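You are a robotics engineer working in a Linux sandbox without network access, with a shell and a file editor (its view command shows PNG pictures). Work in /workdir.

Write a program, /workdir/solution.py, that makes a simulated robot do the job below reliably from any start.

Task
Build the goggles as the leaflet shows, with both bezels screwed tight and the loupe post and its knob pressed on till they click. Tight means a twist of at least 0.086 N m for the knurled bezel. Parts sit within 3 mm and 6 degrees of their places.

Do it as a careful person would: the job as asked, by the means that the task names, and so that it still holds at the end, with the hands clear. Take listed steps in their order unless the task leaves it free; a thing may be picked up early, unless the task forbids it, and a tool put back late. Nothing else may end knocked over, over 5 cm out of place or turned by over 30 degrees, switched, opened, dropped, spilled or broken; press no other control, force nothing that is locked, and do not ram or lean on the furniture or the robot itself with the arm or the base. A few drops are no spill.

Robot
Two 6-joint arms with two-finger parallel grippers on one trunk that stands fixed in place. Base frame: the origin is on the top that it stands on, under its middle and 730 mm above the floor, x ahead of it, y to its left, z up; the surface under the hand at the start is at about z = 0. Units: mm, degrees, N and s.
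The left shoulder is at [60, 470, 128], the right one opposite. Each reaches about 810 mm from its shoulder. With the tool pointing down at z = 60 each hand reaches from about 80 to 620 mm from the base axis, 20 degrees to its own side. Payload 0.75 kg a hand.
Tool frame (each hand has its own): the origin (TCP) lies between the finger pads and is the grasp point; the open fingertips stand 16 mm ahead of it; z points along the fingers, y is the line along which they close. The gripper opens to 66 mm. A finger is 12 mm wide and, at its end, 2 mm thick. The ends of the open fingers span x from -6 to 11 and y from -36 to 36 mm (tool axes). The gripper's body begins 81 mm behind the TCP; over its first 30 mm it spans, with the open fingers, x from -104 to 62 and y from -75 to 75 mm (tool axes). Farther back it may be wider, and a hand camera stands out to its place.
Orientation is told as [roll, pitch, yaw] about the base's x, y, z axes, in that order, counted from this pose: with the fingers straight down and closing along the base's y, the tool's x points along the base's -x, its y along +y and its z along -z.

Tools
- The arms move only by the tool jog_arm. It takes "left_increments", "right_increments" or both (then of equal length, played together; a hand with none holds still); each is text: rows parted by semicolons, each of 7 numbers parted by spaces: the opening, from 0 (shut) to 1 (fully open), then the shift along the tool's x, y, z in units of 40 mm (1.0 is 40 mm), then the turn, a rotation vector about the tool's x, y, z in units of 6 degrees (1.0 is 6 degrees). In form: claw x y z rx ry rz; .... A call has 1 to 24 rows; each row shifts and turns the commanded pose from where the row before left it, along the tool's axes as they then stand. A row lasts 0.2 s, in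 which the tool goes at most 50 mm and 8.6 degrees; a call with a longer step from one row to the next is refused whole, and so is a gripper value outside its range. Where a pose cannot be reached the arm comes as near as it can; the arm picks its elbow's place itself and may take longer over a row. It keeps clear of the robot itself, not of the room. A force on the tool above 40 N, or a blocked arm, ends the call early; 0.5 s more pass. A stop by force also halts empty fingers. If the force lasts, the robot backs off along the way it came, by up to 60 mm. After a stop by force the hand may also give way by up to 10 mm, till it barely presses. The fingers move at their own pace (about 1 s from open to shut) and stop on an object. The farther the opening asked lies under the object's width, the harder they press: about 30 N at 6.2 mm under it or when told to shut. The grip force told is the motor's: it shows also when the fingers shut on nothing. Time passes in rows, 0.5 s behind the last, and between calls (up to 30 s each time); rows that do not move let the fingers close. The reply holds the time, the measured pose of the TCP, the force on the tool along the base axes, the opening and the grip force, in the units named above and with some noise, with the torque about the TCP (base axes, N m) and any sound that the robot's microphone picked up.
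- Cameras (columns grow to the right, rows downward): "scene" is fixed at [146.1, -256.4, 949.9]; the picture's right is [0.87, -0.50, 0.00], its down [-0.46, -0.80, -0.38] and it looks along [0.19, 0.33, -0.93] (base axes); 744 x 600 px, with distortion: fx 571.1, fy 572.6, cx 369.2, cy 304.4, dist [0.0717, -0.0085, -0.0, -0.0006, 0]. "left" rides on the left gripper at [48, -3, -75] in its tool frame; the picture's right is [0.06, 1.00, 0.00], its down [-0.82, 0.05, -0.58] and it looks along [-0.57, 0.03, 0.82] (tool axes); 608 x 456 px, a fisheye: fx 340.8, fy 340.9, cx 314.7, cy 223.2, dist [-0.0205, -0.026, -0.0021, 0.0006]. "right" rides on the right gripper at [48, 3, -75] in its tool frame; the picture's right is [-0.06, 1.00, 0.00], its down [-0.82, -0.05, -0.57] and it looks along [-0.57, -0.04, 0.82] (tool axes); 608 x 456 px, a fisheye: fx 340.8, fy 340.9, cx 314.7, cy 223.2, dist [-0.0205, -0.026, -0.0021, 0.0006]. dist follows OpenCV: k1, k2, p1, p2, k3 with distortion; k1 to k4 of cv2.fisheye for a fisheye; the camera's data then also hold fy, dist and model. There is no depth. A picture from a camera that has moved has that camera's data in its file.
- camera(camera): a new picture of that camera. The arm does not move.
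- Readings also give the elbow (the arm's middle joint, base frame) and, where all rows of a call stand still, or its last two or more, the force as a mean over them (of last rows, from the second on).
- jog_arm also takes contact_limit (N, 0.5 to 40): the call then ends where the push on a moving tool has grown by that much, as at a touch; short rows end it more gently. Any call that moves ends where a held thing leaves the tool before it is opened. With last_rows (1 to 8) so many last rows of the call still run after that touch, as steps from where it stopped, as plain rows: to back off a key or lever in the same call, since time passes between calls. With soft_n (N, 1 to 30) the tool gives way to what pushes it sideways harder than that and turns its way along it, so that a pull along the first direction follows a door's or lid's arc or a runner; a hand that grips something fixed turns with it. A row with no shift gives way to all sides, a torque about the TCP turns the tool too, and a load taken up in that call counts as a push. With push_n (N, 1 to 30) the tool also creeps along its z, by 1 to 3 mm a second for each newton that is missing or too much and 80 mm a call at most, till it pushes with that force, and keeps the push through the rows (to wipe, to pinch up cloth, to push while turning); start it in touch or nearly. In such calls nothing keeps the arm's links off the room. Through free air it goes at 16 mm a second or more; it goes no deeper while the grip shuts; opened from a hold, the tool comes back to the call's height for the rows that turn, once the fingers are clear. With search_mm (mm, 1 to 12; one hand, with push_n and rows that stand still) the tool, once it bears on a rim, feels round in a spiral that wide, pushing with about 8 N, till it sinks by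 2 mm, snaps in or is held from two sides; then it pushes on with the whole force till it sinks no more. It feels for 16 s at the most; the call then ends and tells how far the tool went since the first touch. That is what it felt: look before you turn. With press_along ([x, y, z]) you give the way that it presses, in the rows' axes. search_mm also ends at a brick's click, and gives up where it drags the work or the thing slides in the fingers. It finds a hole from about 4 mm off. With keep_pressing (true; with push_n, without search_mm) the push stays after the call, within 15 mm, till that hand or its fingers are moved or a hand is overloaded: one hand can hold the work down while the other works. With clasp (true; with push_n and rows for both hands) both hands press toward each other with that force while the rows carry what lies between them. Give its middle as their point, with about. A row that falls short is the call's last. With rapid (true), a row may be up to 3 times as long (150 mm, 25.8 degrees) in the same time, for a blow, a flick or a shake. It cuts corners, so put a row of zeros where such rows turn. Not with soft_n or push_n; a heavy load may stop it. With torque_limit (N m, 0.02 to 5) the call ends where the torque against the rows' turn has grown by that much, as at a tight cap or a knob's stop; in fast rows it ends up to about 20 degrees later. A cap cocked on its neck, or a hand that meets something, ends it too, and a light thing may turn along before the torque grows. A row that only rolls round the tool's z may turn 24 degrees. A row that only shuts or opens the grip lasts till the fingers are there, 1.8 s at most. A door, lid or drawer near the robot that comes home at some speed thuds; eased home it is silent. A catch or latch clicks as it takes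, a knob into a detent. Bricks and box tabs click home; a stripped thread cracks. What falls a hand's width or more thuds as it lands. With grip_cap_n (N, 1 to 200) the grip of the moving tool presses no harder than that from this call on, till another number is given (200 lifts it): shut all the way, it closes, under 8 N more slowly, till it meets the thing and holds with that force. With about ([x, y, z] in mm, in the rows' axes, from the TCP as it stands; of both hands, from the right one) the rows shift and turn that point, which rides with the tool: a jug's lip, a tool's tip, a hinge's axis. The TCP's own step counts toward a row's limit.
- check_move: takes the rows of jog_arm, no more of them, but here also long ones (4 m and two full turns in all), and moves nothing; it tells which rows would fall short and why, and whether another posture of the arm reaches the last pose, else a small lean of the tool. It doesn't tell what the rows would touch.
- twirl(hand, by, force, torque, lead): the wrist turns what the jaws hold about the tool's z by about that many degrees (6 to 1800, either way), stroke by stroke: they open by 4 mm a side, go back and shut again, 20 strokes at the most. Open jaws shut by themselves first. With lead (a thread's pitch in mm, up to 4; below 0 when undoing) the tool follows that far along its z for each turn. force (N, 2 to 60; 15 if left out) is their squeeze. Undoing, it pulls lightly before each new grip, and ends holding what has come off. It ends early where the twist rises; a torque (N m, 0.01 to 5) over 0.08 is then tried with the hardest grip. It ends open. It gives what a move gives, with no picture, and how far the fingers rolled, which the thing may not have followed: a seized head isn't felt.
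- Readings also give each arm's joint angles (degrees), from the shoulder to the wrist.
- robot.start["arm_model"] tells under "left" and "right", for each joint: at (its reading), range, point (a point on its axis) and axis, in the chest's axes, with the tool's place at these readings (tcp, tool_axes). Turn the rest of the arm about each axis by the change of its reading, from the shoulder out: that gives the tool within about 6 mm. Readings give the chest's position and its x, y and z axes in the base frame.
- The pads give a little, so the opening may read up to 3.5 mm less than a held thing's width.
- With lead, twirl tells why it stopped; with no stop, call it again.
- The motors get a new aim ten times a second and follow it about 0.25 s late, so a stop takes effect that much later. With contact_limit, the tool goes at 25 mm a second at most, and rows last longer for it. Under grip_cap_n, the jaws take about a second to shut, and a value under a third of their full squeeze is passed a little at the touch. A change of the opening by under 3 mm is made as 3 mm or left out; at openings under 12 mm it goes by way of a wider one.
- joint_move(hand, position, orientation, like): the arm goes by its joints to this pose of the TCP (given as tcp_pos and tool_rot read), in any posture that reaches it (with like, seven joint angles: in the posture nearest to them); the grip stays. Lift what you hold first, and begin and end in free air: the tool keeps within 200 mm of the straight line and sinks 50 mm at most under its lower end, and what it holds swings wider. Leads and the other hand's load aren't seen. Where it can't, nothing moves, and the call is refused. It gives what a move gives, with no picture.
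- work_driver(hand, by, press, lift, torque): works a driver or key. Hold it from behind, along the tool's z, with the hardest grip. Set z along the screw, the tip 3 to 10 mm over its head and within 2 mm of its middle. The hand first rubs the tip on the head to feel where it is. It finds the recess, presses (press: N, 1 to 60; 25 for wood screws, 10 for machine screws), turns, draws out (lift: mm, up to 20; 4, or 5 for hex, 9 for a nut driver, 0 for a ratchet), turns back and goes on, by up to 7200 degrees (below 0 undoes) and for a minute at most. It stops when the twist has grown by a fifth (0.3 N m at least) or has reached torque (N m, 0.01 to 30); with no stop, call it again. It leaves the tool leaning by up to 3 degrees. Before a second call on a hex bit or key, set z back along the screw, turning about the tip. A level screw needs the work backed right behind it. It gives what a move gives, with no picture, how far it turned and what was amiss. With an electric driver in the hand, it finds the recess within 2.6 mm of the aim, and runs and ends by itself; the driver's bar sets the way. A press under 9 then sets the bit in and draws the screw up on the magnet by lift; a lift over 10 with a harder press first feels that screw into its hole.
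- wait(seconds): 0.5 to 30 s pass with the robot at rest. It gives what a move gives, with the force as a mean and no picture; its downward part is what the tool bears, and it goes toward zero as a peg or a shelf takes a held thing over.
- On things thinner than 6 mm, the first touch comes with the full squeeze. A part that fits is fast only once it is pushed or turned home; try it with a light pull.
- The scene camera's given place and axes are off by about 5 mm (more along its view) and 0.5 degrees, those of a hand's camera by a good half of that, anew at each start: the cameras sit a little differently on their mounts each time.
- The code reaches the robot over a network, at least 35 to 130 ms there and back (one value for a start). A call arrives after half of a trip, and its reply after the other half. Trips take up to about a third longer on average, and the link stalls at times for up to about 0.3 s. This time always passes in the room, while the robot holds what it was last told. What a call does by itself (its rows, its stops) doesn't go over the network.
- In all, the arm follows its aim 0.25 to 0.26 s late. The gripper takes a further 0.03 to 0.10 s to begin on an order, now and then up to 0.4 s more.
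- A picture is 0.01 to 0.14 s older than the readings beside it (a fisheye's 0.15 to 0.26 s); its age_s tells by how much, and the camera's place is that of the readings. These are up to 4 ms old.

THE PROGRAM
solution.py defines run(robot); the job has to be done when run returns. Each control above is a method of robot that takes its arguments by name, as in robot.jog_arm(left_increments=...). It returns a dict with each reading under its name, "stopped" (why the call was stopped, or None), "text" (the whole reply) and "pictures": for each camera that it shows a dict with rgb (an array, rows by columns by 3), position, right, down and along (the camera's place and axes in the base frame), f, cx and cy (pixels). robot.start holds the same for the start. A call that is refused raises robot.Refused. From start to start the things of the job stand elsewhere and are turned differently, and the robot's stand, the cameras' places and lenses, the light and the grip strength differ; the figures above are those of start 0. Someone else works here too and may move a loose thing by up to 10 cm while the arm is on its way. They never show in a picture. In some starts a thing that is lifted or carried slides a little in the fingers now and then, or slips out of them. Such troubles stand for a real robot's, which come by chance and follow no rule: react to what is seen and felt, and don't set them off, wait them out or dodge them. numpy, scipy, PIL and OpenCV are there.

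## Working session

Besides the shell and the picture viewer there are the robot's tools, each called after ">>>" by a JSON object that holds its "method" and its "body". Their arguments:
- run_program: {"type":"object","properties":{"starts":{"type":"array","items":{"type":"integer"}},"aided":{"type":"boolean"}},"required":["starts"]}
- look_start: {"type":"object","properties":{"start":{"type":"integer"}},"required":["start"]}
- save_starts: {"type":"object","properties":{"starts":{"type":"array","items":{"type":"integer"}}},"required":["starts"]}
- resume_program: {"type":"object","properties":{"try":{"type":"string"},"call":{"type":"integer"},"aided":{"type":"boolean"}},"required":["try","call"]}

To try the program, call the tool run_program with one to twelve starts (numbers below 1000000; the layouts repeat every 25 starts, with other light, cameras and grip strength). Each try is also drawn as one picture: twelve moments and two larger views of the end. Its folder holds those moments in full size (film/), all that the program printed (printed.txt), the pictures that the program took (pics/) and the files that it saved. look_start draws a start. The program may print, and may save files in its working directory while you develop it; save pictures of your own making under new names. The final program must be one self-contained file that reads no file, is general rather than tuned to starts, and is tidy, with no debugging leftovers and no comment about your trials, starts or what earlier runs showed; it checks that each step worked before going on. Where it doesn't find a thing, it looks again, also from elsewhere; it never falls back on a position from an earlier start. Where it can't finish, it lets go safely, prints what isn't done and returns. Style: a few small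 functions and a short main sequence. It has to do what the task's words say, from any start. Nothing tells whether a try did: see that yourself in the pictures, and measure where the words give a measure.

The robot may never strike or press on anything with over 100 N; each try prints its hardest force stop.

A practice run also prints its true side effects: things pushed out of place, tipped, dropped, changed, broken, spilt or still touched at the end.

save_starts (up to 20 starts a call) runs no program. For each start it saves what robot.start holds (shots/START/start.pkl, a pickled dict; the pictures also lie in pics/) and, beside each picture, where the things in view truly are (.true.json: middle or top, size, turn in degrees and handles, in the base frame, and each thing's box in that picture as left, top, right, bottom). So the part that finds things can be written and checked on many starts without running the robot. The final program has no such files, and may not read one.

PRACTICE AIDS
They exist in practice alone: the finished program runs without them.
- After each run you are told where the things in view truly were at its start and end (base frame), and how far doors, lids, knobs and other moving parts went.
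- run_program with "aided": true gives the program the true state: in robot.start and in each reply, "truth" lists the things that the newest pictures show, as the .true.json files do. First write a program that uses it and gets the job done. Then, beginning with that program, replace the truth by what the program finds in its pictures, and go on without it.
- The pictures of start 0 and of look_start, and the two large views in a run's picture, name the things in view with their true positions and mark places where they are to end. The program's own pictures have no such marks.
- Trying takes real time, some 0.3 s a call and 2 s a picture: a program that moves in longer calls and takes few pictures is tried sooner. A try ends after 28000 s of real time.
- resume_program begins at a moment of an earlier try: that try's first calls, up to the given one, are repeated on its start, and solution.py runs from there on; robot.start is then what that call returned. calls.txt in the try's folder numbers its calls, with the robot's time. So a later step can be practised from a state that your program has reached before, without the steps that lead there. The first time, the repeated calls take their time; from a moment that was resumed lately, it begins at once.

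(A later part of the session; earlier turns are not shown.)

```bash
cd /workdir; cat src/70_plan.py src/75_handle.py
```

```text
# ---------------------------------------------------------------- choosing a grasp

LEAFLET_FOOT, LEAFLET_SLANT = 208, 0.7
EASY_TILTS, POST_TILTS, ALL_TILTS = (0, 7, 14, 20, 26), (-40, -45, -50), range(-180, 180, 10)


def room(points, obstacles):
    """The least distance from these points to upright cylinders; below 0 inside one."""
    x, y, radius, top = np.reshape(obstacles, (-1, 4)).T[:, :, None]
    beside, above = np.hypot(points[:, 0] - x, points[:, 1] - y) - radius, points[:, 2] - top
    return np.where((beside > 0) & (above > 0), np.hypot(beside, above), np.maximum(beside, above)).min(initial=np.inf)


def hand_points(opening):
    """Points on the fingers, on the camera and on the underside of the gripper's body."""
    fingers = [(x, side * (opening / 2 + y), 16 - h) for h in (0, 4, 8, 14, 22, 32, 45, 60) for side in (1, -1)
               for x in np.linspace(min(-4.4, -1.7 - 0.35 * h), max(11, 8.9 + 0.18 * h), 4) for y in (0, 2 + 0.43 * h)]
    return np.vstack([fingers, (65, -21, -63), (65, 21, -63), grid((83, 75, 0), 16.5) * (1.08, 1.15, 1) + (-21, 0, -81)])


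def tips_at(point, yaw, tilt=0, pad=None):
    """The tool's pose that has the finger tips at point, pad along its x: near their lower corner if they lean."""
    pad = 3.3 + 0.13 * tilt if pad is None else pad
    return up(hand_pose(point, yaw, tilt) @ shift(-pad, 0, -16), 0.025 * tilt)


def grasp(part, yaw, tilt):
    """The tool's pose in the part's frame; the fingers always close across the part's axis."""
    if tilt in EASY_TILTS:
        return tips_at(part.grip, yaw, tilt, 0.5 if part.shape is BEZEL else None)
    height = 39 if part.shape is POST else 0.44 * part.shape.top
    depth = np.interp(abs(np.sin(np.radians(tilt))), (0.75, 1), (1, 4))
    return hand_pose((*part.grip[:2], height), yaw, tilt) @ shift(-3.3, 0, depth - 16)


def effort(bench, arm, tool, hand, obstacles):
    """How awkward a pose of the tool is: leaning, stretched, twisted or close to other things."""
    if lean(tool) < 120 or abs(tool[2, 1]) > 0.35:
        return np.inf
    points = place(tool, hand)
    sunk = (bench.floor(points) - points[:, 2]).max()
    clear = sunk < 1.5 and (place(inv(bench.board), points) @ (1, 0, -LEAFLET_SLANT)).max() < LEAFLET_FOOT
    joints = arm.posture(up(tool, 45)) if clear and arm.posture(tool) is not None else None
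    if joints is None:
        return np.inf
    excesses = [(40 - joints[2]) / 10, (1.5 - arm.agility(joints)) / 0.2, 2 * sunk, (6 - room(points, obstacles)) / 1.1]
    return np.square([(180 - lean(tool)) / 17, tool[2, 1] / 0.12, joints[5] / 80, *np.maximum(excesses, 0)]).sum()


def plan(bench, part, tilts, goals):
    """The easiest way to take the part and set it at one of the goals: the arm, its grasp and that goal."""
    obstacles, hand, known = bench.obstacles(part), hand_points(part.opening), {}

    def cost(arm, tool):
        key = arm, np.rint(tool * (100, 100, 100, 0.3)).astype(int).tobytes()
        if key not in known:
            known[key] = effort(bench, arm, tool, hand, obstacles)
        return known[key]

    holds = [grasp(part, yaw, tilt) for yaw in range(0, 360, 12) for tilt in tilts
             if tilt in EASY_TILTS or not part.loupe or abs(wrap(yaw, 180)) < 40]
    takes = [(cost(arm, part.mark.pose @ hold), arm, hold) for arm in bench.arms for hold in holds]
    least, way = np.inf, None
    for taking, arm, hold in sorted(takes, key=lambda take: take[0]):
        for goal in goals if taking < least else ():
            total = taking + cost(arm, goal @ hold)
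            if total < least:
                least, way = total, (arm, hold, goal)
    return way


def plan_to_seat(bench, part):
    tilts = (0,) if part.shape is BEZEL else POST_TILTS if part.shape is POST and lean(part.mark.pose) > 45 else EASY_TILTS
    seat = up(bench.frame.mark.pose @ part.seat, part.depth + 2 if part.thin else 0)
    return plan(bench, part, tilts, [seat @ shift(rz=spin) for spin in range(0, 360, int(part.shape.period) or 12)])


def plan_to_rest(bench, part):
    """A way to lay the part on a clear place that both arms reach, as nearly upright as one grasp gets it.

    The post cannot stand, so it is laid with its top toward the right arm's shoulder.
    """
    obstacles = bench.obstacles(part, stands=False)
    spots = [place(bench.board, (x, y, 0)) for x in (-85, 90) for y in (40, 0, 80, -40, 120)]
    spot = max(spots, key=lambda spot: min(room(spot[None], obstacles), 50))
    post, upright = part.shape is POST, lean(part.mark.pose) < 35
    headings = [bench.arms[1].bearing(spot) + 180] if post else range(0, 360, 24)
    for slant in [90] if post else (0, 12, 24, 36, 50, 70, 80, 90):
        spins = [0] if slant == 0 else (0, 180) if part.loupe else range(0, 360, 12)
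        goals = [grounded(part.shape, shift(*spot, rz=turn) @ shift(ry=slant) @ shift(rz=spin) @ pose(-part.shape.middle), BOARD_TOP)
                 for turn in headings for spin in spins]
        way = plan(bench, part, EASY_TILTS if upright and not post else ALL_TILTS, goals)
        if way:
            return way
    raise Trouble("it is out of reach")
# ---------------------------------------------------------------- taking and placing a part

def pick(bench, arm, part, hold):
    """Takes the part and lifts it."""
    point = place(inv(hold), part.grip)
    over = place(part.mark.pose, part.shape.hull)[:, 2].max() - place(part.mark.pose, part.grip)[2]
    arm.grip(part.opening)
    bench.approach(arm, up(part.mark.pose @ hold, over + 22))
    above = up(bench.see(arm.look(), part) @ hold, min(over, 14) + 4)
    arm.glide(up(above, 2), 12)
    arm.settle(above, point, 1, 2, 4)
    found = bench.see(arm.look(), part, afresh=False)
    if over > 6:
        arm.glide(up(found @ hold, 3), 5)
    arm.settle(found @ hold, point, 0.8, *((0.6, 0.8) if part.thin or lean(hold) < 150 else (1.5, 1.5)))
    arm.grip(0)
    if not -4 < arm.width - part.width < 1.5:
        part.lose(found)
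        raise Trouble("it is not well between the fingers")
    arm.held, part.mark = inv(arm.now()) @ found, None
    arm.rise(arm.now()[2, 3] + 25, 6)
    in_hand(arm.look(), part)


def in_hand(view, part):
    """Finds how the part lies in the hand; between the pads it can only turn, slide and pivot."""
    closing = view.arm.held[1, :3]
    pivot = shift(*part.grip, rz=np.degrees(np.arctan2(-closing[0], closing[1])))
    guess = view.arm.held @ pivot
    guess[1, 3] = 0
    sight, shape = [(view, inv(guess) @ view.arm.mount)], part.shape.at(inv(pivot))
    play, spread = 2.5 if part.width > 40 else 1, [1, 0.15, 0.05, 0.1, 0.1, 2 if shape.period else 0.1]
    found, score = track_turn(sight, shape, np.eye(4), 9, (play, 0, 0), spread)
    pivoted = [shift(ry=angle) @ shift(rz=heading(found)) for angle in (0, -6, 6)]
    slid, better = track(sight, shape, pivoted, (3, 0, 3), [3, 0.15, 2, 0.5, 5, 2], starts=3)
    if better > score + 0.06:
        found, score = slid, better
    if score < CLOSE_BY:
        raise Trouble("it does not show between the fingers")
    view.arm.held = guess @ found @ inv(pivot)


def carry(bench, arm, part, goal):
    """Carries the part to goal, no higher than the things on the way make it."""
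    start, end, obstacles = arm.now(), goal @ inv(arm.held), np.array(bench.obstacles(part))
    steep = min(lean(start), lean(end)) < 145
    sweep = 170 if steep else norm((part.shape.hull - part.grip)[:, :2], axis=1).max() + 30
    line = np.linspace(start[:2, 3], end[:2, 3], 40)
    near = norm(line[:, None] - obstacles[:, :2], axis=2).min(0) < obstacles[:, 2] + sweep
    hang = max(tool[2, 3] - place(tool @ arm.held, part.shape.hull)[:, 2].min() for tool in (start, end))
    height = max(obstacles[near, 3].max(initial=BOARD_TOP) + 15 + max(hang, 45 * steep), start[2, 3], end[2, 3])
    arm.rise(height, 15)
    arm.glide(arm.near(up(end, height - end[2, 3])), 20)
    arm.glide(end, 12)


def put_down(bench, arm, part, goal):
    carry(bench, arm, part, up(goal, 20))
    in_hand(arm.look(), part)
    arm.glide(up(goal, 5) @ inv(arm.held), 6)
    arm.settle(up(goal, 1) @ inv(arm.held), place(arm.held, part.grip), 0.8, 1.5, 1)
    arm.let_go()
    if lean(goal) < 1:
        bench.note(part, goal)
    else:
        part.lose(goal)


def aim(bench, arm, part, entry):
    """Holds the part just over its entry; gives the tool's pose at the entry."""
    carry(bench, arm, part, up(bench.frame.mark.pose @ entry, 18))
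    view = arm.look()
    in_hand(view, part)
    cover = part.shape.at(inv(bench.frame.mark.pose) @ arm.now() @ arm.held)
    goal = bench.see(view, bench.frame, cover) @ entry @ inv(arm.held)
    arm.glide(up(goal, 8), 6)
    return goal


def sink(arm, floor):
    """Pushes the TCP down to that height, harder where it sticks."""
    force = 3
    while force < 10 and arm.now()[2, 3] > floor:
        before = arm.now()[2, 3]
        arm.push(force)
        force += 3 * (before - arm.now()[2, 3] < 2.5)


def click(arm):
    """Presses ever harder till something snaps home."""
    arm.heard = ""
    for force in range(6, 31, 3):
        arm.push(force)
        if "snap" in arm.heard or "click" in arm.heard:
            arm.push(force, 4)
            return True
    return False


def enter(arm, part, goal, foot):
    """Lowers the part through its entry and pushes it on; tells whether it went in."""
    if arm.lower(goal, foot) or part.shape is KNOB:
        sink(arm, goal[2, 3] - part.depth + (2.5 if part.loupe else 4))
    entered = arm.now()[2, 3] < goal[2, 3] - 3.5
    part.fast = entered and part.shape is POST and lean(goal) > 150 and click(arm)
    arm.unload()
    return entered


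def insert(bench, arm, part, seat):
    """Sets the part into its seat, feeling round if it misses; lenses and frets drop in from just over the rim."""
    for aside in 0.6 * np.array([(0, 0), (0, 0), (1, 0), (0, 1), (-1, 0), (0, -1), (0, 0), (0, 0)]):
        goal = aim(bench, arm, part, shift(*aside, part.depth) @ seat)
        foot = place(arm.held, np.multiply(part.grip, (1, 1, 0)))
        if part.thin:
            arm.settle(up(goal, 3), foot, 0.45, 1.2, 1.8)
        if part.thin or enter(arm, part, goal, foot):
            bench.seat(part, seat)
            return arm.let_go()
        arm.rise(arm.now()[2, 3] + 18)
    raise Trouble("it does not go in")


def bring(bench, part):
    """Takes a loose part to its seat, or else to a place from which that is easier; gives the arm."""
    direct = plan_to_seat(bench, part)
    arm, hold, goal = direct or plan_to_rest(bench, part)
    origin, arm.held = part.mark.pose, None
    bench.disturb_loupes()
    try:
        pick(bench, arm, part, hold)
        if direct:
            insert(bench, arm, part, part.seat @ shift(rz=heading(inv(bench.frame.mark.pose @ part.seat) @ goal)))
        else:
            put_down(bench, arm, part, goal)
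    except Trouble:
        if arm.held is not None and arm.opening == 0:
            part.lose(arm.now() @ arm.held)
            arm.unload()
            if arm.holds():
                put_down(bench, arm, part, origin)
        raise
    return arm
```

```bash
cd /workdir; cat src/80_finish.py src/90_main.py; cat devrun.py drops.py stub.py lg.sh cs.py
```

```text
# ---------------------------------------------------------------- checking and fastening a part

STROKE = 200


def easiest(bench, arms, tools, opening):
    """The arm and the one of these poses of the tool that it takes with the least effort."""
    hand, obstacles = hand_points(opening), bench.obstacles(bench.frame)
    cost, arm, tool = min(((effort(bench, arm, tool, hand, obstacles), arm, tool) for arm in arms for tool in tools),
                          key=lambda way: way[0])
    return (arm, tool) if cost < np.inf else give_up("the frame is out of reach")


def inspect(bench, part, arm=None):
    """Looks at a seated part from two sides, and notes how it sits."""
    if arm is None:
        spot = place(bench.frame.mark.pose @ part.seat, np.multiply(part.grip, (1, 1, 0)) + (0, 0, part.shape.top + 25))
        spot[2] = max(spot[2], bench.frame.mark.pose[2, 3] + bench.frame.shape.top + 12)
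        arm, tool = easiest(bench, bench.arms, [tips_at(spot, yaw, tilt) for yaw in range(0, 360, 30) for tilt in (0, 15)], WIDEST)
        bench.approach(arm, tool)
    arm.rise(bench.frame.mark.pose[2, 3] + max(bench.frame.shape.top + 28, part.entry + 45))
    arm.grip(WIDEST)
    views = [arm.look()]
    arm.roll(80 * arm.side * np.sign(arm.joints[5] + 0.01))
    views.append(arm.look())
    for view in views:
        frame = bench.see(view, bench.frame, part.shape.at(part.sits), afresh=view is views[0], shape=bench.built(part))
    found, score = seating(views, part, frame, bench.built(part))
    if score < CLOSE_BY or shows_through(sights(views), part.shape, frame @ found, bench.built(part), frame) > 0.5:
        bench.seat(part, None)
        part.lose(frame @ part.seat)
        raise Trouble("it is not on its seat")
    bench.seat(part, found, checked=True)


def seating(views, part, frame, built):
    """The part's pose on the frame, and the score of that match."""
    pivot = pose(part.grip)
    shape, guess = part.shape.at(inv(pivot)), part.seat @ pivot
    play, slant = (2.5, 4) if part.width > 40 else (0.4, 1)
    spread, cover = [play, play, 3, slant, slant, 4], built.at(inv(guess))
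    found, score = track(sights(views), shape, turns(shape, up(frame @ guess, 2)), (play, play, 3.5), spread, cover, starts=6)
    return inv(frame) @ found @ inv(pivot), score


def come_to(bench, tools, opening):
    """Brings a hand to the easiest of these poses of the tool (frame's axes); gives the arm."""
    frame = bench.frame.mark.pose
    arm, tool = easiest(bench, bench.arms, [frame @ tool for tool in tools], opening)
    arm.grip(opening)
    bench.approach(arm, up(tool, 30))
    tool = bench.see(arm.look(), bench.frame) @ inv(frame) @ tool
    arm.glide(up(tool, 6), 6)
    arm.settle(tool, (3.3, 0, 16), 0.4, 0.6, 0.6)
    return arm


def pinch(bench, spot, yaw, opening, width):
    """Closes the fingers to width about a spot of the frame, which shifts what lies there to its middle."""
    arm = come_to(bench, [tips_at(spot, yaw + flip, tilt) for flip in (0, 180) for tilt in (0, 8, 16)], opening)
    arm.grip(width, 8)
    arm.grip(opening)
    return arm


def twist(bench, part, angle):
    """Turns a fret in its cup, with the finger tips resting on its rim."""
    spot = place(part.seat, (0, 0, part.shape.top + 2))
    arm = come_to(bench, [tips_at(spot, yaw, 0, 0.5) for yaw in range(0, 360, 30)], 40)
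    arm.push(3)
    arm.roll(angle, 1, push_n=3)
    arm.unload()
    return arm


def straighten(bench, part):
    """Nudges a lens or a fret into its cup, and turns a fret or a loupe to its place."""
    for _ in range(4):
        beside, height, slant, turn = part.miss()
        if part.thin and (slant > 3.5 or height > 1.8 or beside > 1.1):
            x, y = (part.sits[:2, 3] - part.seat[:2, 3]) - 10 * part.sits[:2, 2]
            arm = pinch(bench, (*part.seat[:2, 3], RIM + 1.5), np.degrees(np.arctan2(y, x)) + 90, 60, part.width - 1)
        elif abs(turn) < 2.5:
            return
        elif part.thin:
            arm = twist(bench, part, turn)
        else:
            bench.disturb_loupes()
            ring = 2 * part.shape.bodies[0][2][0][0]
            arm = pinch(bench, place(part.seat, (0, 0, 1.8)), heading(part.seat), WIDEST, ring - 1)
        inspect(bench, part, arm)


def pin_strap(bench, arm):
    """Holds the frame down by the strap's end on that arm's side, with the shut fingers leaning in."""
    tool = bench.frame.mark.pose @ tips_at((0, CUP_SPAN / 2 + 108 * arm.side, 0.5), -65 * arm.side, 40, 8.9)
    arm.grip(0)
    arm.reach(up(tool, 70) @ shift(z=-60))
    arm.glide(up(tool, 15))
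    arm.settle(up(tool, 6), (8.9, 0, 16), 2, 3, 6)
    rest = arm.load
    for force in (7, 7, 9):
        arm.push(force, keep_pressing=True)
        if arm.load - rest > 4 and (inv(tool) @ arm.now())[2, 3] > -3:
            return
    raise Trouble("the frame cannot be held down")


def brace(bench, arm, holder, hold):
    """Has the holder pin the frame while the arm waits over hold (frame's axes); gives hold as it lies then."""
    bench.approach(arm, up(bench.frame.mark.pose @ hold, 40))
    pin_strap(bench, holder)
    return bench.see(arm.look(), bench.frame) @ hold


def stroke(arm):
    """Turns the bezel on by one stroke; tells whether a rising twist has stopped that."""
    start, arm.opening = arm.joints[5], 0
    arm.roll(STROKE, 12, torque_limit=0.15, grip_cap_n=10)
    stopped, arm.opening = bool(arm.stopped), WIDEST
    arm.roll(0 if stopped else arm.side * (arm.joints[5] - start), grip_cap_n=200)
    return stopped


def withstands(arm, part):
    """Tells whether the bezel between the fingers stays put under a twist well over the one asked for."""
    arm.unload()
    arm.grip(0)
    twist, angle = arm.twist, arm.joints[5]
    arm.roll(3, 0.7)
    tight = arm.width > part.width - 3.5 and abs(arm.twist - twist) > 0.15 and abs(arm.joints[5] - angle) < 1.9
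    arm.grip(WIDEST)
    return tight


def tighten(bench, part):
    """Screws a bezel down while the other hand holds the frame."""
    frame, spot = bench.frame.mark.pose, place(part.seat, (0, 0, 2.5))
    arm, holder = bench.arms if spot[1] > CUP_SPAN / 2 else bench.arms[::-1]
    arm.grip(WIDEST)
    tool = brace(bench, arm, holder, tips_at(spot, arm.bearing(place(frame, spot)) - heading(frame) + STROKE / 2, 0, 0.5))
    arm.glide(up(tool, 18))
    arm.settle(up(tool, 17), (0.5, 0, 16), 1, 2, 4)
    arm.glide(up(tool, 2), 5)
    for _ in range(7):
        arm.settle(tool, (0.5, 0, 16), 1, 2, 3)
        if stroke(arm):
            part.fast = withstands(arm, part)
            break
    arm.rise(arm.now()[2, 3] + 35)
    holder.unload()
    holder.park()
    inspect(bench, part, arm)
    part.fast = part.fast and part.miss()[1] < 2.8


def press(bench, part):
    """Presses the post or the knob home with the finger tips, while the other hand keeps the frame from tipping."""
    frame, (holder, arm) = bench.frame.mark.pose, bench.arms
    spot = (*LUG, part.sits[2, 3] + (part.grip[2] if part.shape is POST else part.shape.top + 1))
    _, tool = easiest(bench, [arm], [frame @ tips_at(spot, yaw, tilt) for yaw in range(0, 360, 30) for tilt in (0, 10)], 24)
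    arm.grip(30)
    tool = brace(bench, arm, holder, inv(frame) @ tool)
    arm.glide(up(tool, 6), 8)
    arm.settle(tool, (3.3, 0, 16), 0.6, 1, 2.5)
    arm.grip(0)
    bench.disturb_loupes()
    part.fast = click(arm)
    arm.unload()
    if part.shape is KNOB:
        arm.rise(arm.now()[2, 3] + 15)
    arm.let_go()
    holder.unload()
    holder.park()
    inspect(bench, part, arm)
# ---------------------------------------------------------------- the job

ATTEMPTS = 12


def done(part):
    if not part.checked:
        return False
    beside, height, slant, turn = part.miss()
    if part.loupe:
        return abs(turn) < 3.5
    if part.thin:
        return beside < 1.5 and height < 2.5 and slant < 4 and abs(turn) < 4
    return part.fast and beside < 2.5 and height < 2.8


def install(bench, part):
    """Takes the part on from where it stands: finds it, seats it, looks at it and fastens it."""
    if not bench.frame.mark:
        locate(bench, bench.frame)
    if part.sits is None and not part.mark:
        locate(bench, part)
    arm = bring(bench, part) if part.sits is None else None
    if part.sits is not None:
        inspect(bench, part, arm)
        if part.thin or part.loupe:
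            straighten(bench, part)
        elif not part.fast:
            (tighten if part.shape is BEZEL else press)(bench, part)


def clear_hands(bench, park=False):
    for arm in bench.arms:
        try:
            arm.unload()
            arm.let_go()
            if park:
                arm.park()
        except Trouble as trouble:
            print(f"{arm.hand} hand: {trouble}")


def build(bench):
    """Works on the first part that is not done, till all are or one has used up its attempts."""
    attempts = Counter()
    while part := next((part for part in bench.parts if not done(part)), None):
        attempts[part] += 1
        if attempts[part] > ATTEMPTS:
            raise Failure(f"the {part.name} cannot be fitted")
        try:
            install(bench, part)
        except Trouble as trouble:
            print(f"{part.name}: {trouble}")
            clear_hands(bench)


def run(robot):
    bench = Bench(robot)
    try:
        bench.survey()
        build(bench)
    except Failure as failure:
        print(failure)
    clear_hands(bench, park=True)
    missing = [part.name for part in bench.parts if not done(part)]
    print("Not done: " + ", ".join(missing) if missing else "The goggles are built.")
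"""dev: runs lib.run with logging, crops and saved states"""
from dev import *
import re,traceback,copy
LOG=open('log.txt','a');SH=[];REC=[];G={}
def say(*a): print(G['r'].n,*[np.round(x,2) if isinstance(x,(float,np.floating)) else x for x in a],file=LOG,flush=True)
def show(v,items,text,half=45,at=(0,0,0)):
    C=v.camera();it=[(i[0],inv(C)@i[1],*i[2:]) for i in items];c=place(it[0][1],np.array(at,float))
    cv2.imwrite('c%04d_%s.jpg'%(v.n,text.split()[0]),np.hstack([label(overlay(v,it,c,half,320),'%d %s'%(v.n,text)),overlay(v,[],c,half,320)]))
def patch(owner,name):
    old=getattr(owner,name)
    def deco(f): setattr(owner,name,lambda *a,**k:f(old,*a,**k))
    return deco
@patch(lib,'track')
def _(old,*a,**k):
    G['track']=o=old(*a,**k);G['args']=a;return o
@patch(lib,'track_turn')
def _(old,*a,**k):
    G['track']=o=old(*a,**k);return o
@patch(Arm,'look')
def _(old,a):
    v=old(a);v.n=G['r'].n;return v
@patch(Arm,'take')
def _(old,a,reply):
    old(a,reply);a.reply={k:v for k,v in reply.items() if k.startswith(a.hand+'_')}
    if reply.get('stopped') or reply.get('heard') or 'reach' in reply.get('text',''): say('  !',a.hand,reply.get('stopped'),reply.get('heard'),[l for l in reply['text'].split('\n') if 'reach' in l])
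def rec(kind,part,v,T,s): REC.append(dict(kind=kind,name=part.name,n=v.n,hand=v.arm.hand,mount=v.arm.mount,camera=v.camera(),width=v.width,seen=inv(v.camera())@T,score=s,sits={p.name:p.sits for p in G['b'].parts},held=G.get('held')))
@patch(Bench,'see')
def _(old,b,v,part,cover=None,afresh=True,shape=None):
    was=part.mark.pose
    try: T=old(b,v,part,cover,afresh,shape)
    finally:
        F,s=G['track'];show(v,[(shape or part.shape,F,cover)],'see %s %.2f'%(part.name,s),90 if part is b.frame else 45,(0,39,25) if part is b.frame else np.multiply(part.grip,.6))
        if not part.mark: say(' LOST',part.name,s)
    say(' see',part.name,s,'moved',gap(was,T),'own',gap(T,F)[:5]);rec('see',part,v,T,s);return T
@patch(lib,'in_hand')
def _(old,v,part):
    held=v.arm.held
    try: old(v,part)
    finally: s=G['track'][1]
    H=v.arm.held
    g=pose(part.grip);say(' inhand',s,'w',v.width,gap(held@g,H@g),'at',place(H,part.grip));T=v.arm.tool(v.joints)@H
    show(v,[(part.shape,T)],'held %s %.2f'%(part.name,s),45,np.multiply(part.grip,.6));rec('held',part,v,T,s);G['held']=(part.name,v.n,inv(v.camera())@T)
@patch(Arm,'settle')
def _(old,a,goal,P,*tol):
    n=G['r'].n
    try: old(a,goal,P,*tol)
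    finally: say('  settle',G['r'].n-n,place(a.now(),P)-place(goal,P),'ang',gap(goal,a.now())[3:],'F',a.load)
@patch(Arm,'lower')
def _(old,a,goal,P):
    n=G['r'].n;o=old(a,goal,P);say('  lower',o,G['r'].n-n,place(a.now(),P)-place(goal,P),'ang',gap(goal,a.now())[3:],'F',a.load);return o
@patch(Arm,'push')
def _(old,a,force,*r,**k):
    z=a.now()[:3,3];old(a,force,*r,**k);say('  push',force,'went',a.now()[:3,3]-z,'F',a.load)
@patch(lib,'plan')
def _(old,b,part,tilts,goals):
    t=time.time();w=old(b,part,tilts,goals)
    say(' plan',part.name,'lean %.0f>%.0f'%(lean(part.mark.pose),lean(goals[0])),w and (w[0].hand,'hold %.0f'%(180-lean(w[1])),[told(T@w[1]) for T in (part.mark.pose,w[2])]),'%.0fs'%(time.time()-t));return w
def told(T): return 'yaw %.0f tilt %.0f side %.0f'%(np.degrees(np.arctan2(-T[0,1],T[1,1])),-np.degrees(np.arcsin(T[2,0])),np.degrees(np.arcsin(T[2,1])))
@patch(lib,'inspect')
def _(old,b,part,arm=None):
    old(b,part,arm);T,s=G['track'];say(' INSPECT',part.name,s,'thru',G['thru'],np.array(part.miss()),gap(part.seat@pose(part.grip),part.sits@pose(part.grip))[:5])
    for v,_ in G['args'][0]:
        S=T@inv(pose(part.grip));show(v,[(part.shape,S)],'sits %s %.2f'%(part.name,s),45,np.multiply(part.grip,.6));rec('sits',part,v,S,s)
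@patch(lib,'pinch')
def _(old,b,*a):
    say(' PINCH',*a);return old(b,*a)
@patch(lib,'twist')
def _(old,b,part,a):
    say(' TWIST',a);return old(b,part,a)
@patch(lib,'stroke')
def _(old,a):
    o=old(a);say('  stroke',o);return o
@patch(Arm,'roll')
def _(old,a,angle,*r,**k):
    j,t=a.joints[5],a.twist;old(a,angle,*r,**k)
    if a.opening==0: say('  roll',angle,'went',a.joints[5]-j,'Mz',t,a.twist,'w',a.width,'F',a.load)
@patch(lib,'locate')
def _(old,b,part):
    say(' LOCATE',part.name,part.lost_at);old(b,part);T=part.mark.pose if part.mark else b.frame.mark.pose@part.sits
    say('  found',place(T,part.shape.middle),lean(T),'loose' if part.mark else 'CAUGHT',G['r'].truth(part))
@patch(lib,'study')
def _(old,b,part,views,spot):
    t=time.time();w,tr=old(b,part,views,spot);F=tr[0][0].camera()@tr[0][1] if tr else pose(spot)
    say('  study',spot,'->',w,place(F,part.shape.middle),lean(F),'%.0fs'%(time.time()-t))
    for v in views[:2]: show(v,[(part.shape,F)],'study %s %.2f'%(part.name,w),60,part.shape.middle)
    return w,tr
@patch(Bench,'search')
def _(old,b,part,views,doubt,levels=None):
    w,tr=old(b,part,views,doubt,levels)
    if 'b' in G: say('  search',w,tr and place(tr[0][0].camera()@tr[0][1],part.shape.middle))
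    return w,tr
@patch(lib,'shows_through')
def _(old,*a):
    G['thru']=o=old(*a);return o
@patch(Bench,'survey')
def _(old,b):
    old(b);say('survey',*['%s %s'%(p.name[:7],p.mark and np.rint(p.mark.pose[:3,3]).astype(int)) for p in (b.frame,*b.parts)]);say(*[a.errors[6:12] for a in b.arms])
@patch(lib,'clear_hands')
def _(old,b,park=False):
    if not park: say('TROUBLE',traceback.format_exc().strip().split('\n')[-1])
    old(b,park)
def start_no(): return int(re.search(r'start(\d+)',os.getcwd()).group(1))
def save(b,name):
    r=G['r']
    for arm in b.arms: arm.robot=None
    pickle.dump((b,r.n),open(name,'wb'))
    for arm in b.arms: arm.robot=r
class Stop(Exception): pass
@patch(lib,'install')
def _(old,b,part):
    G['b']=b;k=b.parts.index(part)
    if k>G.get('last',99): raise Stop
    save(b,'state%04d.pkl'%G['r'].n)
    say('==',k,part.name,'t=%.0f'%(time.time()-G['t0']));old(b,part);say('DONE' if done(part) else 'not done',part.name)
def restore(robot,resume,call):
    b,n=pickle.load(open('/workdir/runs/%s/state%04d.pkl'%(resume,call),'rb'));G['r']=r=Rec(robot,n);G['b']=b
    for p,q in zip(b.parts,leaflet()): p.shape,p.tints,p.seat,p.entry,p.grip,p.width=q.shape,q.tints,q.seat,q.entry,q.grip,q.width
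    b.frame.shape=b.built()
    for a in b.arms: a.robot=r
    return b
def run(robot,resume=None,call=0,last=99,main=None):
    G.clear();G.update(t0=time.time(),last=last)
    if resume:
        b=restore(robot,resume,call);r=G['r'];b.survey=lambda:delattr(b,'survey');lib.Bench=lambda robot:b
    else: G['r']=r=Rec(robot)
    n0=r.n
    try: (main or lib.run)(r)
    except Stop: pass
    finally:
        lib.Bench=Bench;say('END t=%.0f'%(time.time()-G['t0']));pickle.dump((REC,{n0+i+1:x[2]['pictures'][x[1]['camera']] for i,x in enumerate(r.log) if x[0]=='camera'}),open('rec.pkl','wb'))
        pickle.dump([(k,kw,{a:b for a,b in x.items() if a!='pictures'}) for k,kw,x in r.log],open('moves.pkl','wb'))
"""dev: lets each chosen part fall once, at a random moment of its way"""
from devrun import *
D={}
@patch(lib,'bring')
def _(old,b,part):
    k=b.parts.index(part)
    if k in D['todo'] and part.mark and lean(part.mark.pose)<30: D['todo'].remove(k);D['at']=D['rng'].choice([1,2,2,2,3,3,4]);D['n']=0
    try: return old(b,part)
    finally: D['at']=None
@patch(Arm,'call')
def _(old,a,name,**k):
    key=a.hand+'_increments'
    if D.get('at') and name=='jog_arm' and a.opening==0 and a.held is not None and a.width>2:
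        rows=k[key].split('; ');way=sum(40*norm(np.array(r.split()[1:4],float)) for r in rows)
        across=abs(a.told(a.order)[:2,3]-a.now()[:2,3]).max()>30;D['n']+=way>5 and (D['n']!=1 or across)
        if way>5 and D['n']==D['at']:
            i=D['rng'].integers(max(1,len(rows)-1));D['at']=None
            k[key]='; '.join(rows[:i+1]+['%.4f '%min(1,(a.width+7)/66)+r.split(' ',1)[1] for r in (rows+['0 0 0 0 0 0 0']*2)[i+1:i+3]])
            old(a,name,**k);a.unload();say('DROP phase',D['n'],'at',a.now()[:3,3]);a.width=0
            a.grip(0) if D['n']==2 else None
            a.width=0;a.holds=lambda:delattr(a,'holds');raise Trouble('dropped')
    old(a,name,**k)
def setup(parts): D.update(todo=set(parts),rng=np.random.default_rng(start_no()),at=None)
import sys
sys.path.insert(0,'/workdir')
import devrun,drops
def run(robot):
    n=devrun.start_no()
    drops.setup([k for k in range(10) if (k+n)%2==0] if n>=2000 else [])
    devrun.run(robot)
#!/bin/bash
# lg.sh run [from] [to] [grep]
awk -v a=${2:-0} -v b=${3:-99999} '$1>=a && $1<=b' /workdir/runs/$1/log.txt | grep -E "${4:-.}" | sed 's/  */ /g;s/\[ /[/g;s/ \]/]/g;s/; the commanded pose is now the measured one//'
import sys,glob,cv2
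sys.path.insert(0,'/workdir')
from dev import sheet
d=sys.argv[1];F=[f for p in sys.argv[2:] for f in sorted(glob.glob('/workdir/runs/%s/c%s*.jpg'%(d,p if '*' in p or '[' in p else p.zfill(4))))]
sheet([cv2.imread(f) for f in F],3 if len(F)>4 else 2)
```

```bash
cd /workdir; ls runs | tail -12; ./lg.sh 038_start2004 0 99999 | grep -n "small loupe" | head -5
```

```text
037_start45
037_start46
037_start47
037_start48
037_start49
037_start50
038_start2000
038_start2001
038_start2002
038_start2003
038_start2004
038_start2005
252:954 == 8 small loupe t=3125
253:954 plan small loupe lean 0>0 ('left', 'hold 7', ['yaw -5 tilt 7 side 0', 'yaw -41 tilt 7 side 0']) 0s
254:960 see small loupe 0.56 moved [-0.28 0.39 0.04 -0.01 -0.03 0.07] own [-0.54 0.53 -0.77 0.77 0.35]
256:966 see small loupe 0.55 moved [0.04 -0.09 0.05 0.03 0. -0.03] own [-0.41 0.24 -0.47 0.52 0.24]
268:997 == 8 small loupe t=3213
```

```bash
cd /workdir; ./lg.sh 038_start2004 0 99999 | awk '/== 8/{f=1} f' | grep -v settle | head -120
```

```text
954 == 8 small loupe t=3125
954 plan small loupe lean 0>0 ('left', 'hold 7', ['yaw -5 tilt 7 side 0', 'yaw -41 tilt 7 side 0']) 0s
960 see small loupe 0.56 moved [-0.28 0.39 0.04 -0.01 -0.03 0.07] own [-0.54 0.53 -0.77 0.77 0.35]
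966 see small loupe 0.55 moved [0.04 -0.09 0.05 0.03 0. -0.03] own [-0.41 0.24 -0.47 0.52 0.24]
973 inhand 0.76 w 12.5 [-0.66 0.04 0.03 0.01 0.17 0.25] at [4.61 0.08 16.29]
978 inhand 0.77 w 12.5 [0.04 -0.04 0.02 -0.01 0.11 0.17] at [4.65 0.05 16.26]
978 see frame 0.46 moved [0.06 0.17 0.04 0.01 -0.02 0.01] own [0.09 -0.32 -0.19 -0.42 0.03]
980 DROP phase 3 at [345.51 -31.41 112.78]
981 TROUBLE lib.Trouble: dropped
987 == 7 large loupe t=3196
997 see frame 0.46 moved [-0.6 0.02 -0.01 0.01 0.03 0.01] own [0.26 -0.26 -0.31 -0.41 -0.16]
997 see frame 0.39 moved [0.25 0.04 0.08 0.01 -0.01 0.06] own [-0.05 -0.07 0.18 -0.23 0.59]
997 INSPECT large loupe 0.7 thru 0.25 [0.16 2.11 3.07 -0.76] [-0.16 -0.01 2.11 -0.34 -3.05]
997 DONE large loupe
997 == 8 small loupe t=3213
997 LOCATE small loupe [361.51 -12.92 97.63]
1011 study [361.51 -12.92 97.63] -> 0.58 [379.28 1.14 12.94] 172.82 23s
1061 search 0.66 [378.81 -0.17 18.49]
1061 found [379.76 0.25 15.4] 0.07 loose [([378.0, 2.0, 12.0], 172)]
1061 plan small loupe lean 0>0 ('left', 'hold 7', ['yaw 66 tilt 7 side 0', 'yaw -113 tilt 7 side 0']) 1s
1066 see small loupe 0.37 moved [0.35 1.43 -0.43 0. -0.08 -0.98] own [-0.9 -5.13 1.88 -0.15 -0.46]
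1072 see small loupe 0.52 moved [-0.01 0.21 -0. 0.01 -0.01 -0.19] own [-0.07 -0.02 0.56 0.01 0.32]
1078 inhand 0.47 w 12.5 [-0.47 1.78 0.05 0.02 0.07 2.51] at [4.9 0.06 16.13]
1084 inhand 0.54 w 12.5 [-0.04 -0.06 1.19 2.81 -6.57 0.45] at [4.81 0.03 14.94]
1084 see frame 0.52 moved [-0.3 -0.01 0.18 -0.02 0.06 -0.15] own [0.31 0.11 0.28 0.19 -0.28]
1091 inhand 0.46 w 12.5 [-0.18 -0.19 -0.62 -1.98 7.03 -0.1] at [5.05 -0.09 15.56]
1096 TROUBLE lib.Trouble: the left arm cannot reach there
1102 == 7 large loupe t=3488
1113 see frame 0.46 moved [0.29 -0.15 -0.08 0.01 -0.02 0.1] own [0.05 0.07 -0.24 0.02 0.1]
1113 see frame 0.39 moved [0.08 0.19 0.04 0.02 -0.02 0.07] own [-0.07 -0.06 -0.03 -0.29 0.39]
1113 INSPECT large loupe 0.74 thru 0.22 [0.31 1.22 2.62 -0.6] [-0.25 0.18 1.22 -0.14 -2.61]
1113 DONE large loupe
1113 == 8 small loupe t=3507
1113 plan small loupe lean 0>0 ('left', 'hold 7', ['yaw 66 tilt 7 side 0', 'yaw -113 tilt 7 side 0']) 1s
1120 see small loupe 0.51 moved [0.43 0.75 -0.02 0.02 -0. 0.77] own [-0.03 -0.1 0.07 -0.21 0.55]
1123 see small loupe 0.45 moved [-0.07 -0.02 0.01 0.02 -0.01 -0.13] own [-0.12 -0.27 0.63 0.03 -0.02]
1130 inhand 0.51 w 12.5 [-0.01 0.07 0.02 0.02 0.05 0.82] at [4.67 0.16 16.74]
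1136 inhand 0.57 w 12.5 [-0.22 -0.29 1.57 2.84 -7.61 0.28] at [4.8 -0.02 15.14]
1136 see frame 0.53 moved [0.04 0.09 0.13 -0.03 0.02 -0.4] own [-0.13 -0.06 0.05 -0.19 0.15]
1142 inhand 0.47 w 12.5 [-0.02 0.02 -0.01 0.01 -0.03 0.14] at [4.81 0. 15.15]
1150 TROUBLE lib.Trouble: the left arm cannot reach there
1156 == 7 large loupe t=3621
1167 see frame 0.46 moved [-0.21 0.13 -0.15 0.02 -0.02 0.3] own [0.21 -0.12 -0.12 -0.1 -0.23]
1167 see frame 0.39 moved [0.1 -0.01 0.04 -0. -0. 0.06] own [-0.1 -0.11 0.23 -0.15 0.31]
1167 INSPECT large loupe 0.73 thru 0.2 [0.22 2.28 3.14 -0.48] [-0.22 0.04 2.28 0.03 -3.14]
1167 DONE large loupe
1167 == 8 small loupe t=3641
1167 plan small loupe lean 0>0 ('left', 'hold 7', ['yaw 66 tilt 7 side 0', 'yaw -113 tilt 7 side 0']) 1s
1174 see small loupe 0.45 moved [-0.58 -0.57 -0.01 0.01 -0.02 0.31] own [-0.05 -0.17 0.46 0.02 -0.]
1177 see small loupe 0.43 moved [0.13 0.17 0.07 0.01 -0. -0.11] own [0.04 -0.07 0.69 0.15 0.15]
1184 inhand 0.47 w 12.5 [-0.38 1.81 2.44 0.83 -0.78 3.06] at [4.51 0.42 13.18]
1190 inhand 0.52 w 12.5 [0.02 -0.44 0. 0.04 0.05 -0.29] at [4.65 0.01 13.16]
1190 see frame 0.52 moved [0.16 0.06 0.02 0.01 0.03 -0.28] own [0.41 0.22 -0.07 0.17 -0.31]
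1204 lower True 13 [0.16 0.78 -2.49] ang [-0.29 -0.06 -0.26] F 1.4
1205 push 3 went [0.31 -0.13 -3.49] F 2.0
1206 push 3 went [-0.1 0.1 -0.1] F -0.8
1207 push 6 went [1.11 -0.2 -0.18] F 6.0
1208 push 9 went [-0.09 -0.11 -0.29] F 9.3
1218 see frame 0.54 moved [0.12 -0.4 -0.02 -0.06 -0.03 -0.09] own [0.36 0.09 0.25 0.03 -0.51]
1218 see frame 0.46 moved [-0.04 0.12 -0.02 0.06 -0.04 0.16] own [0.34 -0.19 -0.55 -0.24 0.26]
1218 INSPECT small loupe 0.39 thru 0.39 [0.41 3.29 2.96 72.27] [-0.3 -0.27 3.29 -1.41 2.84]
1218 PINCH [53.11 -6.99 54.8] -135.0 66 23.2
1225 see frame 0.35 moved [-0.54 0.05 -0.04 0. 0.06 0.18] own [-0.02 -1.02 0.54 0.1 -0.45]
1259 see frame 0.43 moved [0.27 -0.08 0.06 -0.02 -0.03 -0.01] own [5.71 0.79 -0.58 -0.42 0.26]
1259 see frame 0.45 moved [-0.13 -0.09 -0. -0.01 0.04 -0.01] own [6.96 0.09 0.29 -0.21 0.1]
1259 INSPECT small loupe 0.39 thru 0.31 [0.35 1.82 3.12 75.83] [0.01 -0.35 1.82 3.36 -0.04]
1259 PINCH [53.11 -6.99 54.8] -135.0 66 23.2
1265 see frame 0.36 moved [0. 0.27 0.01 0.01 -0.02 0.08] own [-0.31 -0.58 0.53 0.18 0.26]
1287 see frame 0.37 moved [-0.04 -0.17 0.08 0.04 0. -0.08] own [-0.04 -0.11 -0.02 -0.2 0.1]
1287 see frame 0.44 moved [-0.08 -0.1 -0. 0. 0.03 -0.09] own [6.65 0.25 -0.08 -0.2 0.19]
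1287 INSPECT small loupe 0.43 thru 0.28 [0.87 1.32 2.62 80.29] [-0.22 -0.84 1.32 2.75 0.74]
1287 PINCH [53.11 -6.99 54.8] -135.0 66 23.2
1293 see frame 0.35 moved [0.14 -0. -0.17 -0.03 -0.02 0.19] own [-0.16 -1.1 0.48 0.01 -0.65]
1312 see frame 0.36 moved [0.18 0.12 0.05 -0.01 -0.01 -0.12] own [-0.18 -0.93 -0.39 -0.36 0.2]
1312 see frame 0.43 moved [-0.18 -0.2 0.01 0. 0.02 -0.05] own [6.69 0.56 -0.6 -0.08 0.14]
1312 INSPECT small loupe 0.44 thru 0.08 [0.6 4.03 1.93 112.86] [0.15 -0.58 4.03 0.4 2.24]
1312 PINCH [53.11 -6.99 54.8] -135.0 66 23.2
1318 see frame 0.38 moved [-0.17 0.11 -0.02 0. -0.01 0.14] own [0.56 -0.19 0.05 -0.01 -1.38]
1334 see frame 0.35 moved [0.23 0.1 0.06 0.01 -0.01 0.01] own [-0.39 -1.06 -0.11 -0.22 -0.57]
1334 see frame 0.44 moved [-0.21 -0.29 -0. -0.03 0.01 -0.13] own [6.87 0.34 -0.3 -0.24 0.2]
1334 INSPECT small loupe 0.47 thru 0.07 [0.8 3. 1.08 113.26] [0.26 -0.75 3. -0.17 1.27]
1334 not done small loupe
1334 == 7 large loupe t=3939
1344 see frame 0.4 moved [0.21 -0.03 0.01 0.05 0.03 0.08] own [0.23 0.31 -0.58 0.08 -0.28]
1344 see frame 0.33 moved [-0.04 0.1 0.04 -0. 0.01 0.06] own [-0.04 -0.08 0.14 -0.26 0.13]
1344 INSPECT large loupe 0.74 thru 0.26 [0.3 1.6 2.82 -0.44] [-0.3 0.07 1.6 -0.07 -2.82]
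1344 DONE large loupe
1344 == 8 small loupe t=3955
1354 see frame 0.47 moved [0.11 0.09 -0.13 -0.06 -0.04 -0.15] own [0.21 0.29 -0.77 -0.12 -0.45]
1354 see frame 0.44 moved [-0.02 -0.06 0.04 0.01 -0. 0.05] own [-0.04 -0.04 0.1 -0.04 0.24]
1354 INSPECT small loupe 0.37 thru 0.36 [0.03 1.71 0.46 84.89] [-0.03 -0.01 1.71 -0.37 0.35]
1354 PINCH [53.11 -6.99 54.8] -135.0 66 23.2
1360 see frame 0.35 moved [-0.21 0.19 -0.06 0.03 -0.01 0.15] own [-0.41 -1.35 0.8 0.1 0.08]
1400 see frame 0.38 moved [0.07 0.29 0.1 0.01 -0. -0.06] own [-0.05 0.3 -0.28 0.23 0.14]
1400 see frame 0.42 moved [-0.1 -0.25 0.03 -0. 0.02 -0.14] own [6.89 -0.33 0.16 0.2 0.03]
1400 INSPECT small loupe 0.45 thru 0.07 [0.36 4.33 1.63 112.7] [0.09 -0.35 4.33 -1.24 1.48]
1400 PINCH [53.11 -6.99 54.8] -135.0 66 23.2
1406 see frame 0.36 moved [-0.06 -0.07 -0.11 -0.01 -0.02 0.12] own [-0.28 -0.76 0.16 0.19 0.03]
1439 see frame 0.38 moved [0.15 -0.09 0.04 -0.01 -0.01 0.06] own [-0.14 0.08 -0.16 0.15 0.14]
1439 see frame 0.43 moved [-0.05 -0.11 0.03 -0.01 0.03 -0.12] own [6.81 0.36 -0.09 -0.14 0.22]
1439 INSPECT small loupe 0.46 thru 0.12 [0.45 2.11 2.92 108.64] [-0.09 -0.44 2.11 3.4 0.28]
1439 PINCH [53.11 -6.99 54.8] -135.0 66 23.2
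1445 see frame 0.38 moved [-0.03 0.45 -0.05 0.02 -0.01 0.08] own [-0.15 -0.64 0.54 0.01 0.02]
1469 see frame 0.38 moved [0.04 -0.01 0.05 0.01 -0.02 -0.02] own [-0.01 0.63 -0.44 0.47 0.08]
1469 see frame 0.44 moved [-0.09 -0.29 0.02 -0. 0.03 -0.1] own [6.53 0.38 -0.39 -0.23 0.42]
1469 INSPECT small loupe 0.42 thru 0.33 [0.95 0.04 2.37 75.4] [0.03 -0.95 0.04 2.55 0.03]
1469 PINCH [53.11 -6.99 54.8] -135.0 66 23.2
1475 see frame 0.35 moved [0.2 -0.14 -0.07 -0.03 -0.03 0.08] own [-0.28 -0.92 0.3 0.19 0.07]
1515 see frame 0.38 moved [0.01 0.33 0.04 0.03 0.01 -0.01] own [0.18 0.34 -0.31 0.04 -0.19]
1515 see frame 0.33 moved [-0.19 -0.16 0.03 0.01 0.03 -0.09] own [0.61 -0.11 0.04 0.01 0.01]
1515 INSPECT small loupe 0.42 thru 0.1 [0.32 3.65 3.24 109.3] [-0.28 -0.15 3.65 3.68 0.93]
1515 not done small loupe
1515 == 7 large loupe t=4223
1525 see frame 0.38 moved [0.17 -0.02 -0.1 0. -0.02 -0.] own [-0.27 0.37 -0.54 0.18 0.81]
1525 see frame 0.34 moved [0.05 -0.06 0.07 0.01 -0.01 0.06] own [0.02 -0.24 0.3 -0.37 0.44]
1525 INSPECT large loupe 0.72 thru 0.27 [0.27 2.02 2.95 -0.32] [-0.21 0.16 2.02 0.21 -2.95]
1525 DONE large loupe
1525 == 8 small loupe t=4243
1535 see frame 0.46 moved [-0.02 -0.19 -0.06 -0. 0.01 -0.08] own [-0.24 0.25 -0.65 0.18 0.4]
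1535 see frame 0.41 moved [0.01 0.1 0.02 -0. -0. 0.07] own [-0.01 0.04 -0.34 -0.1 0.16]
```

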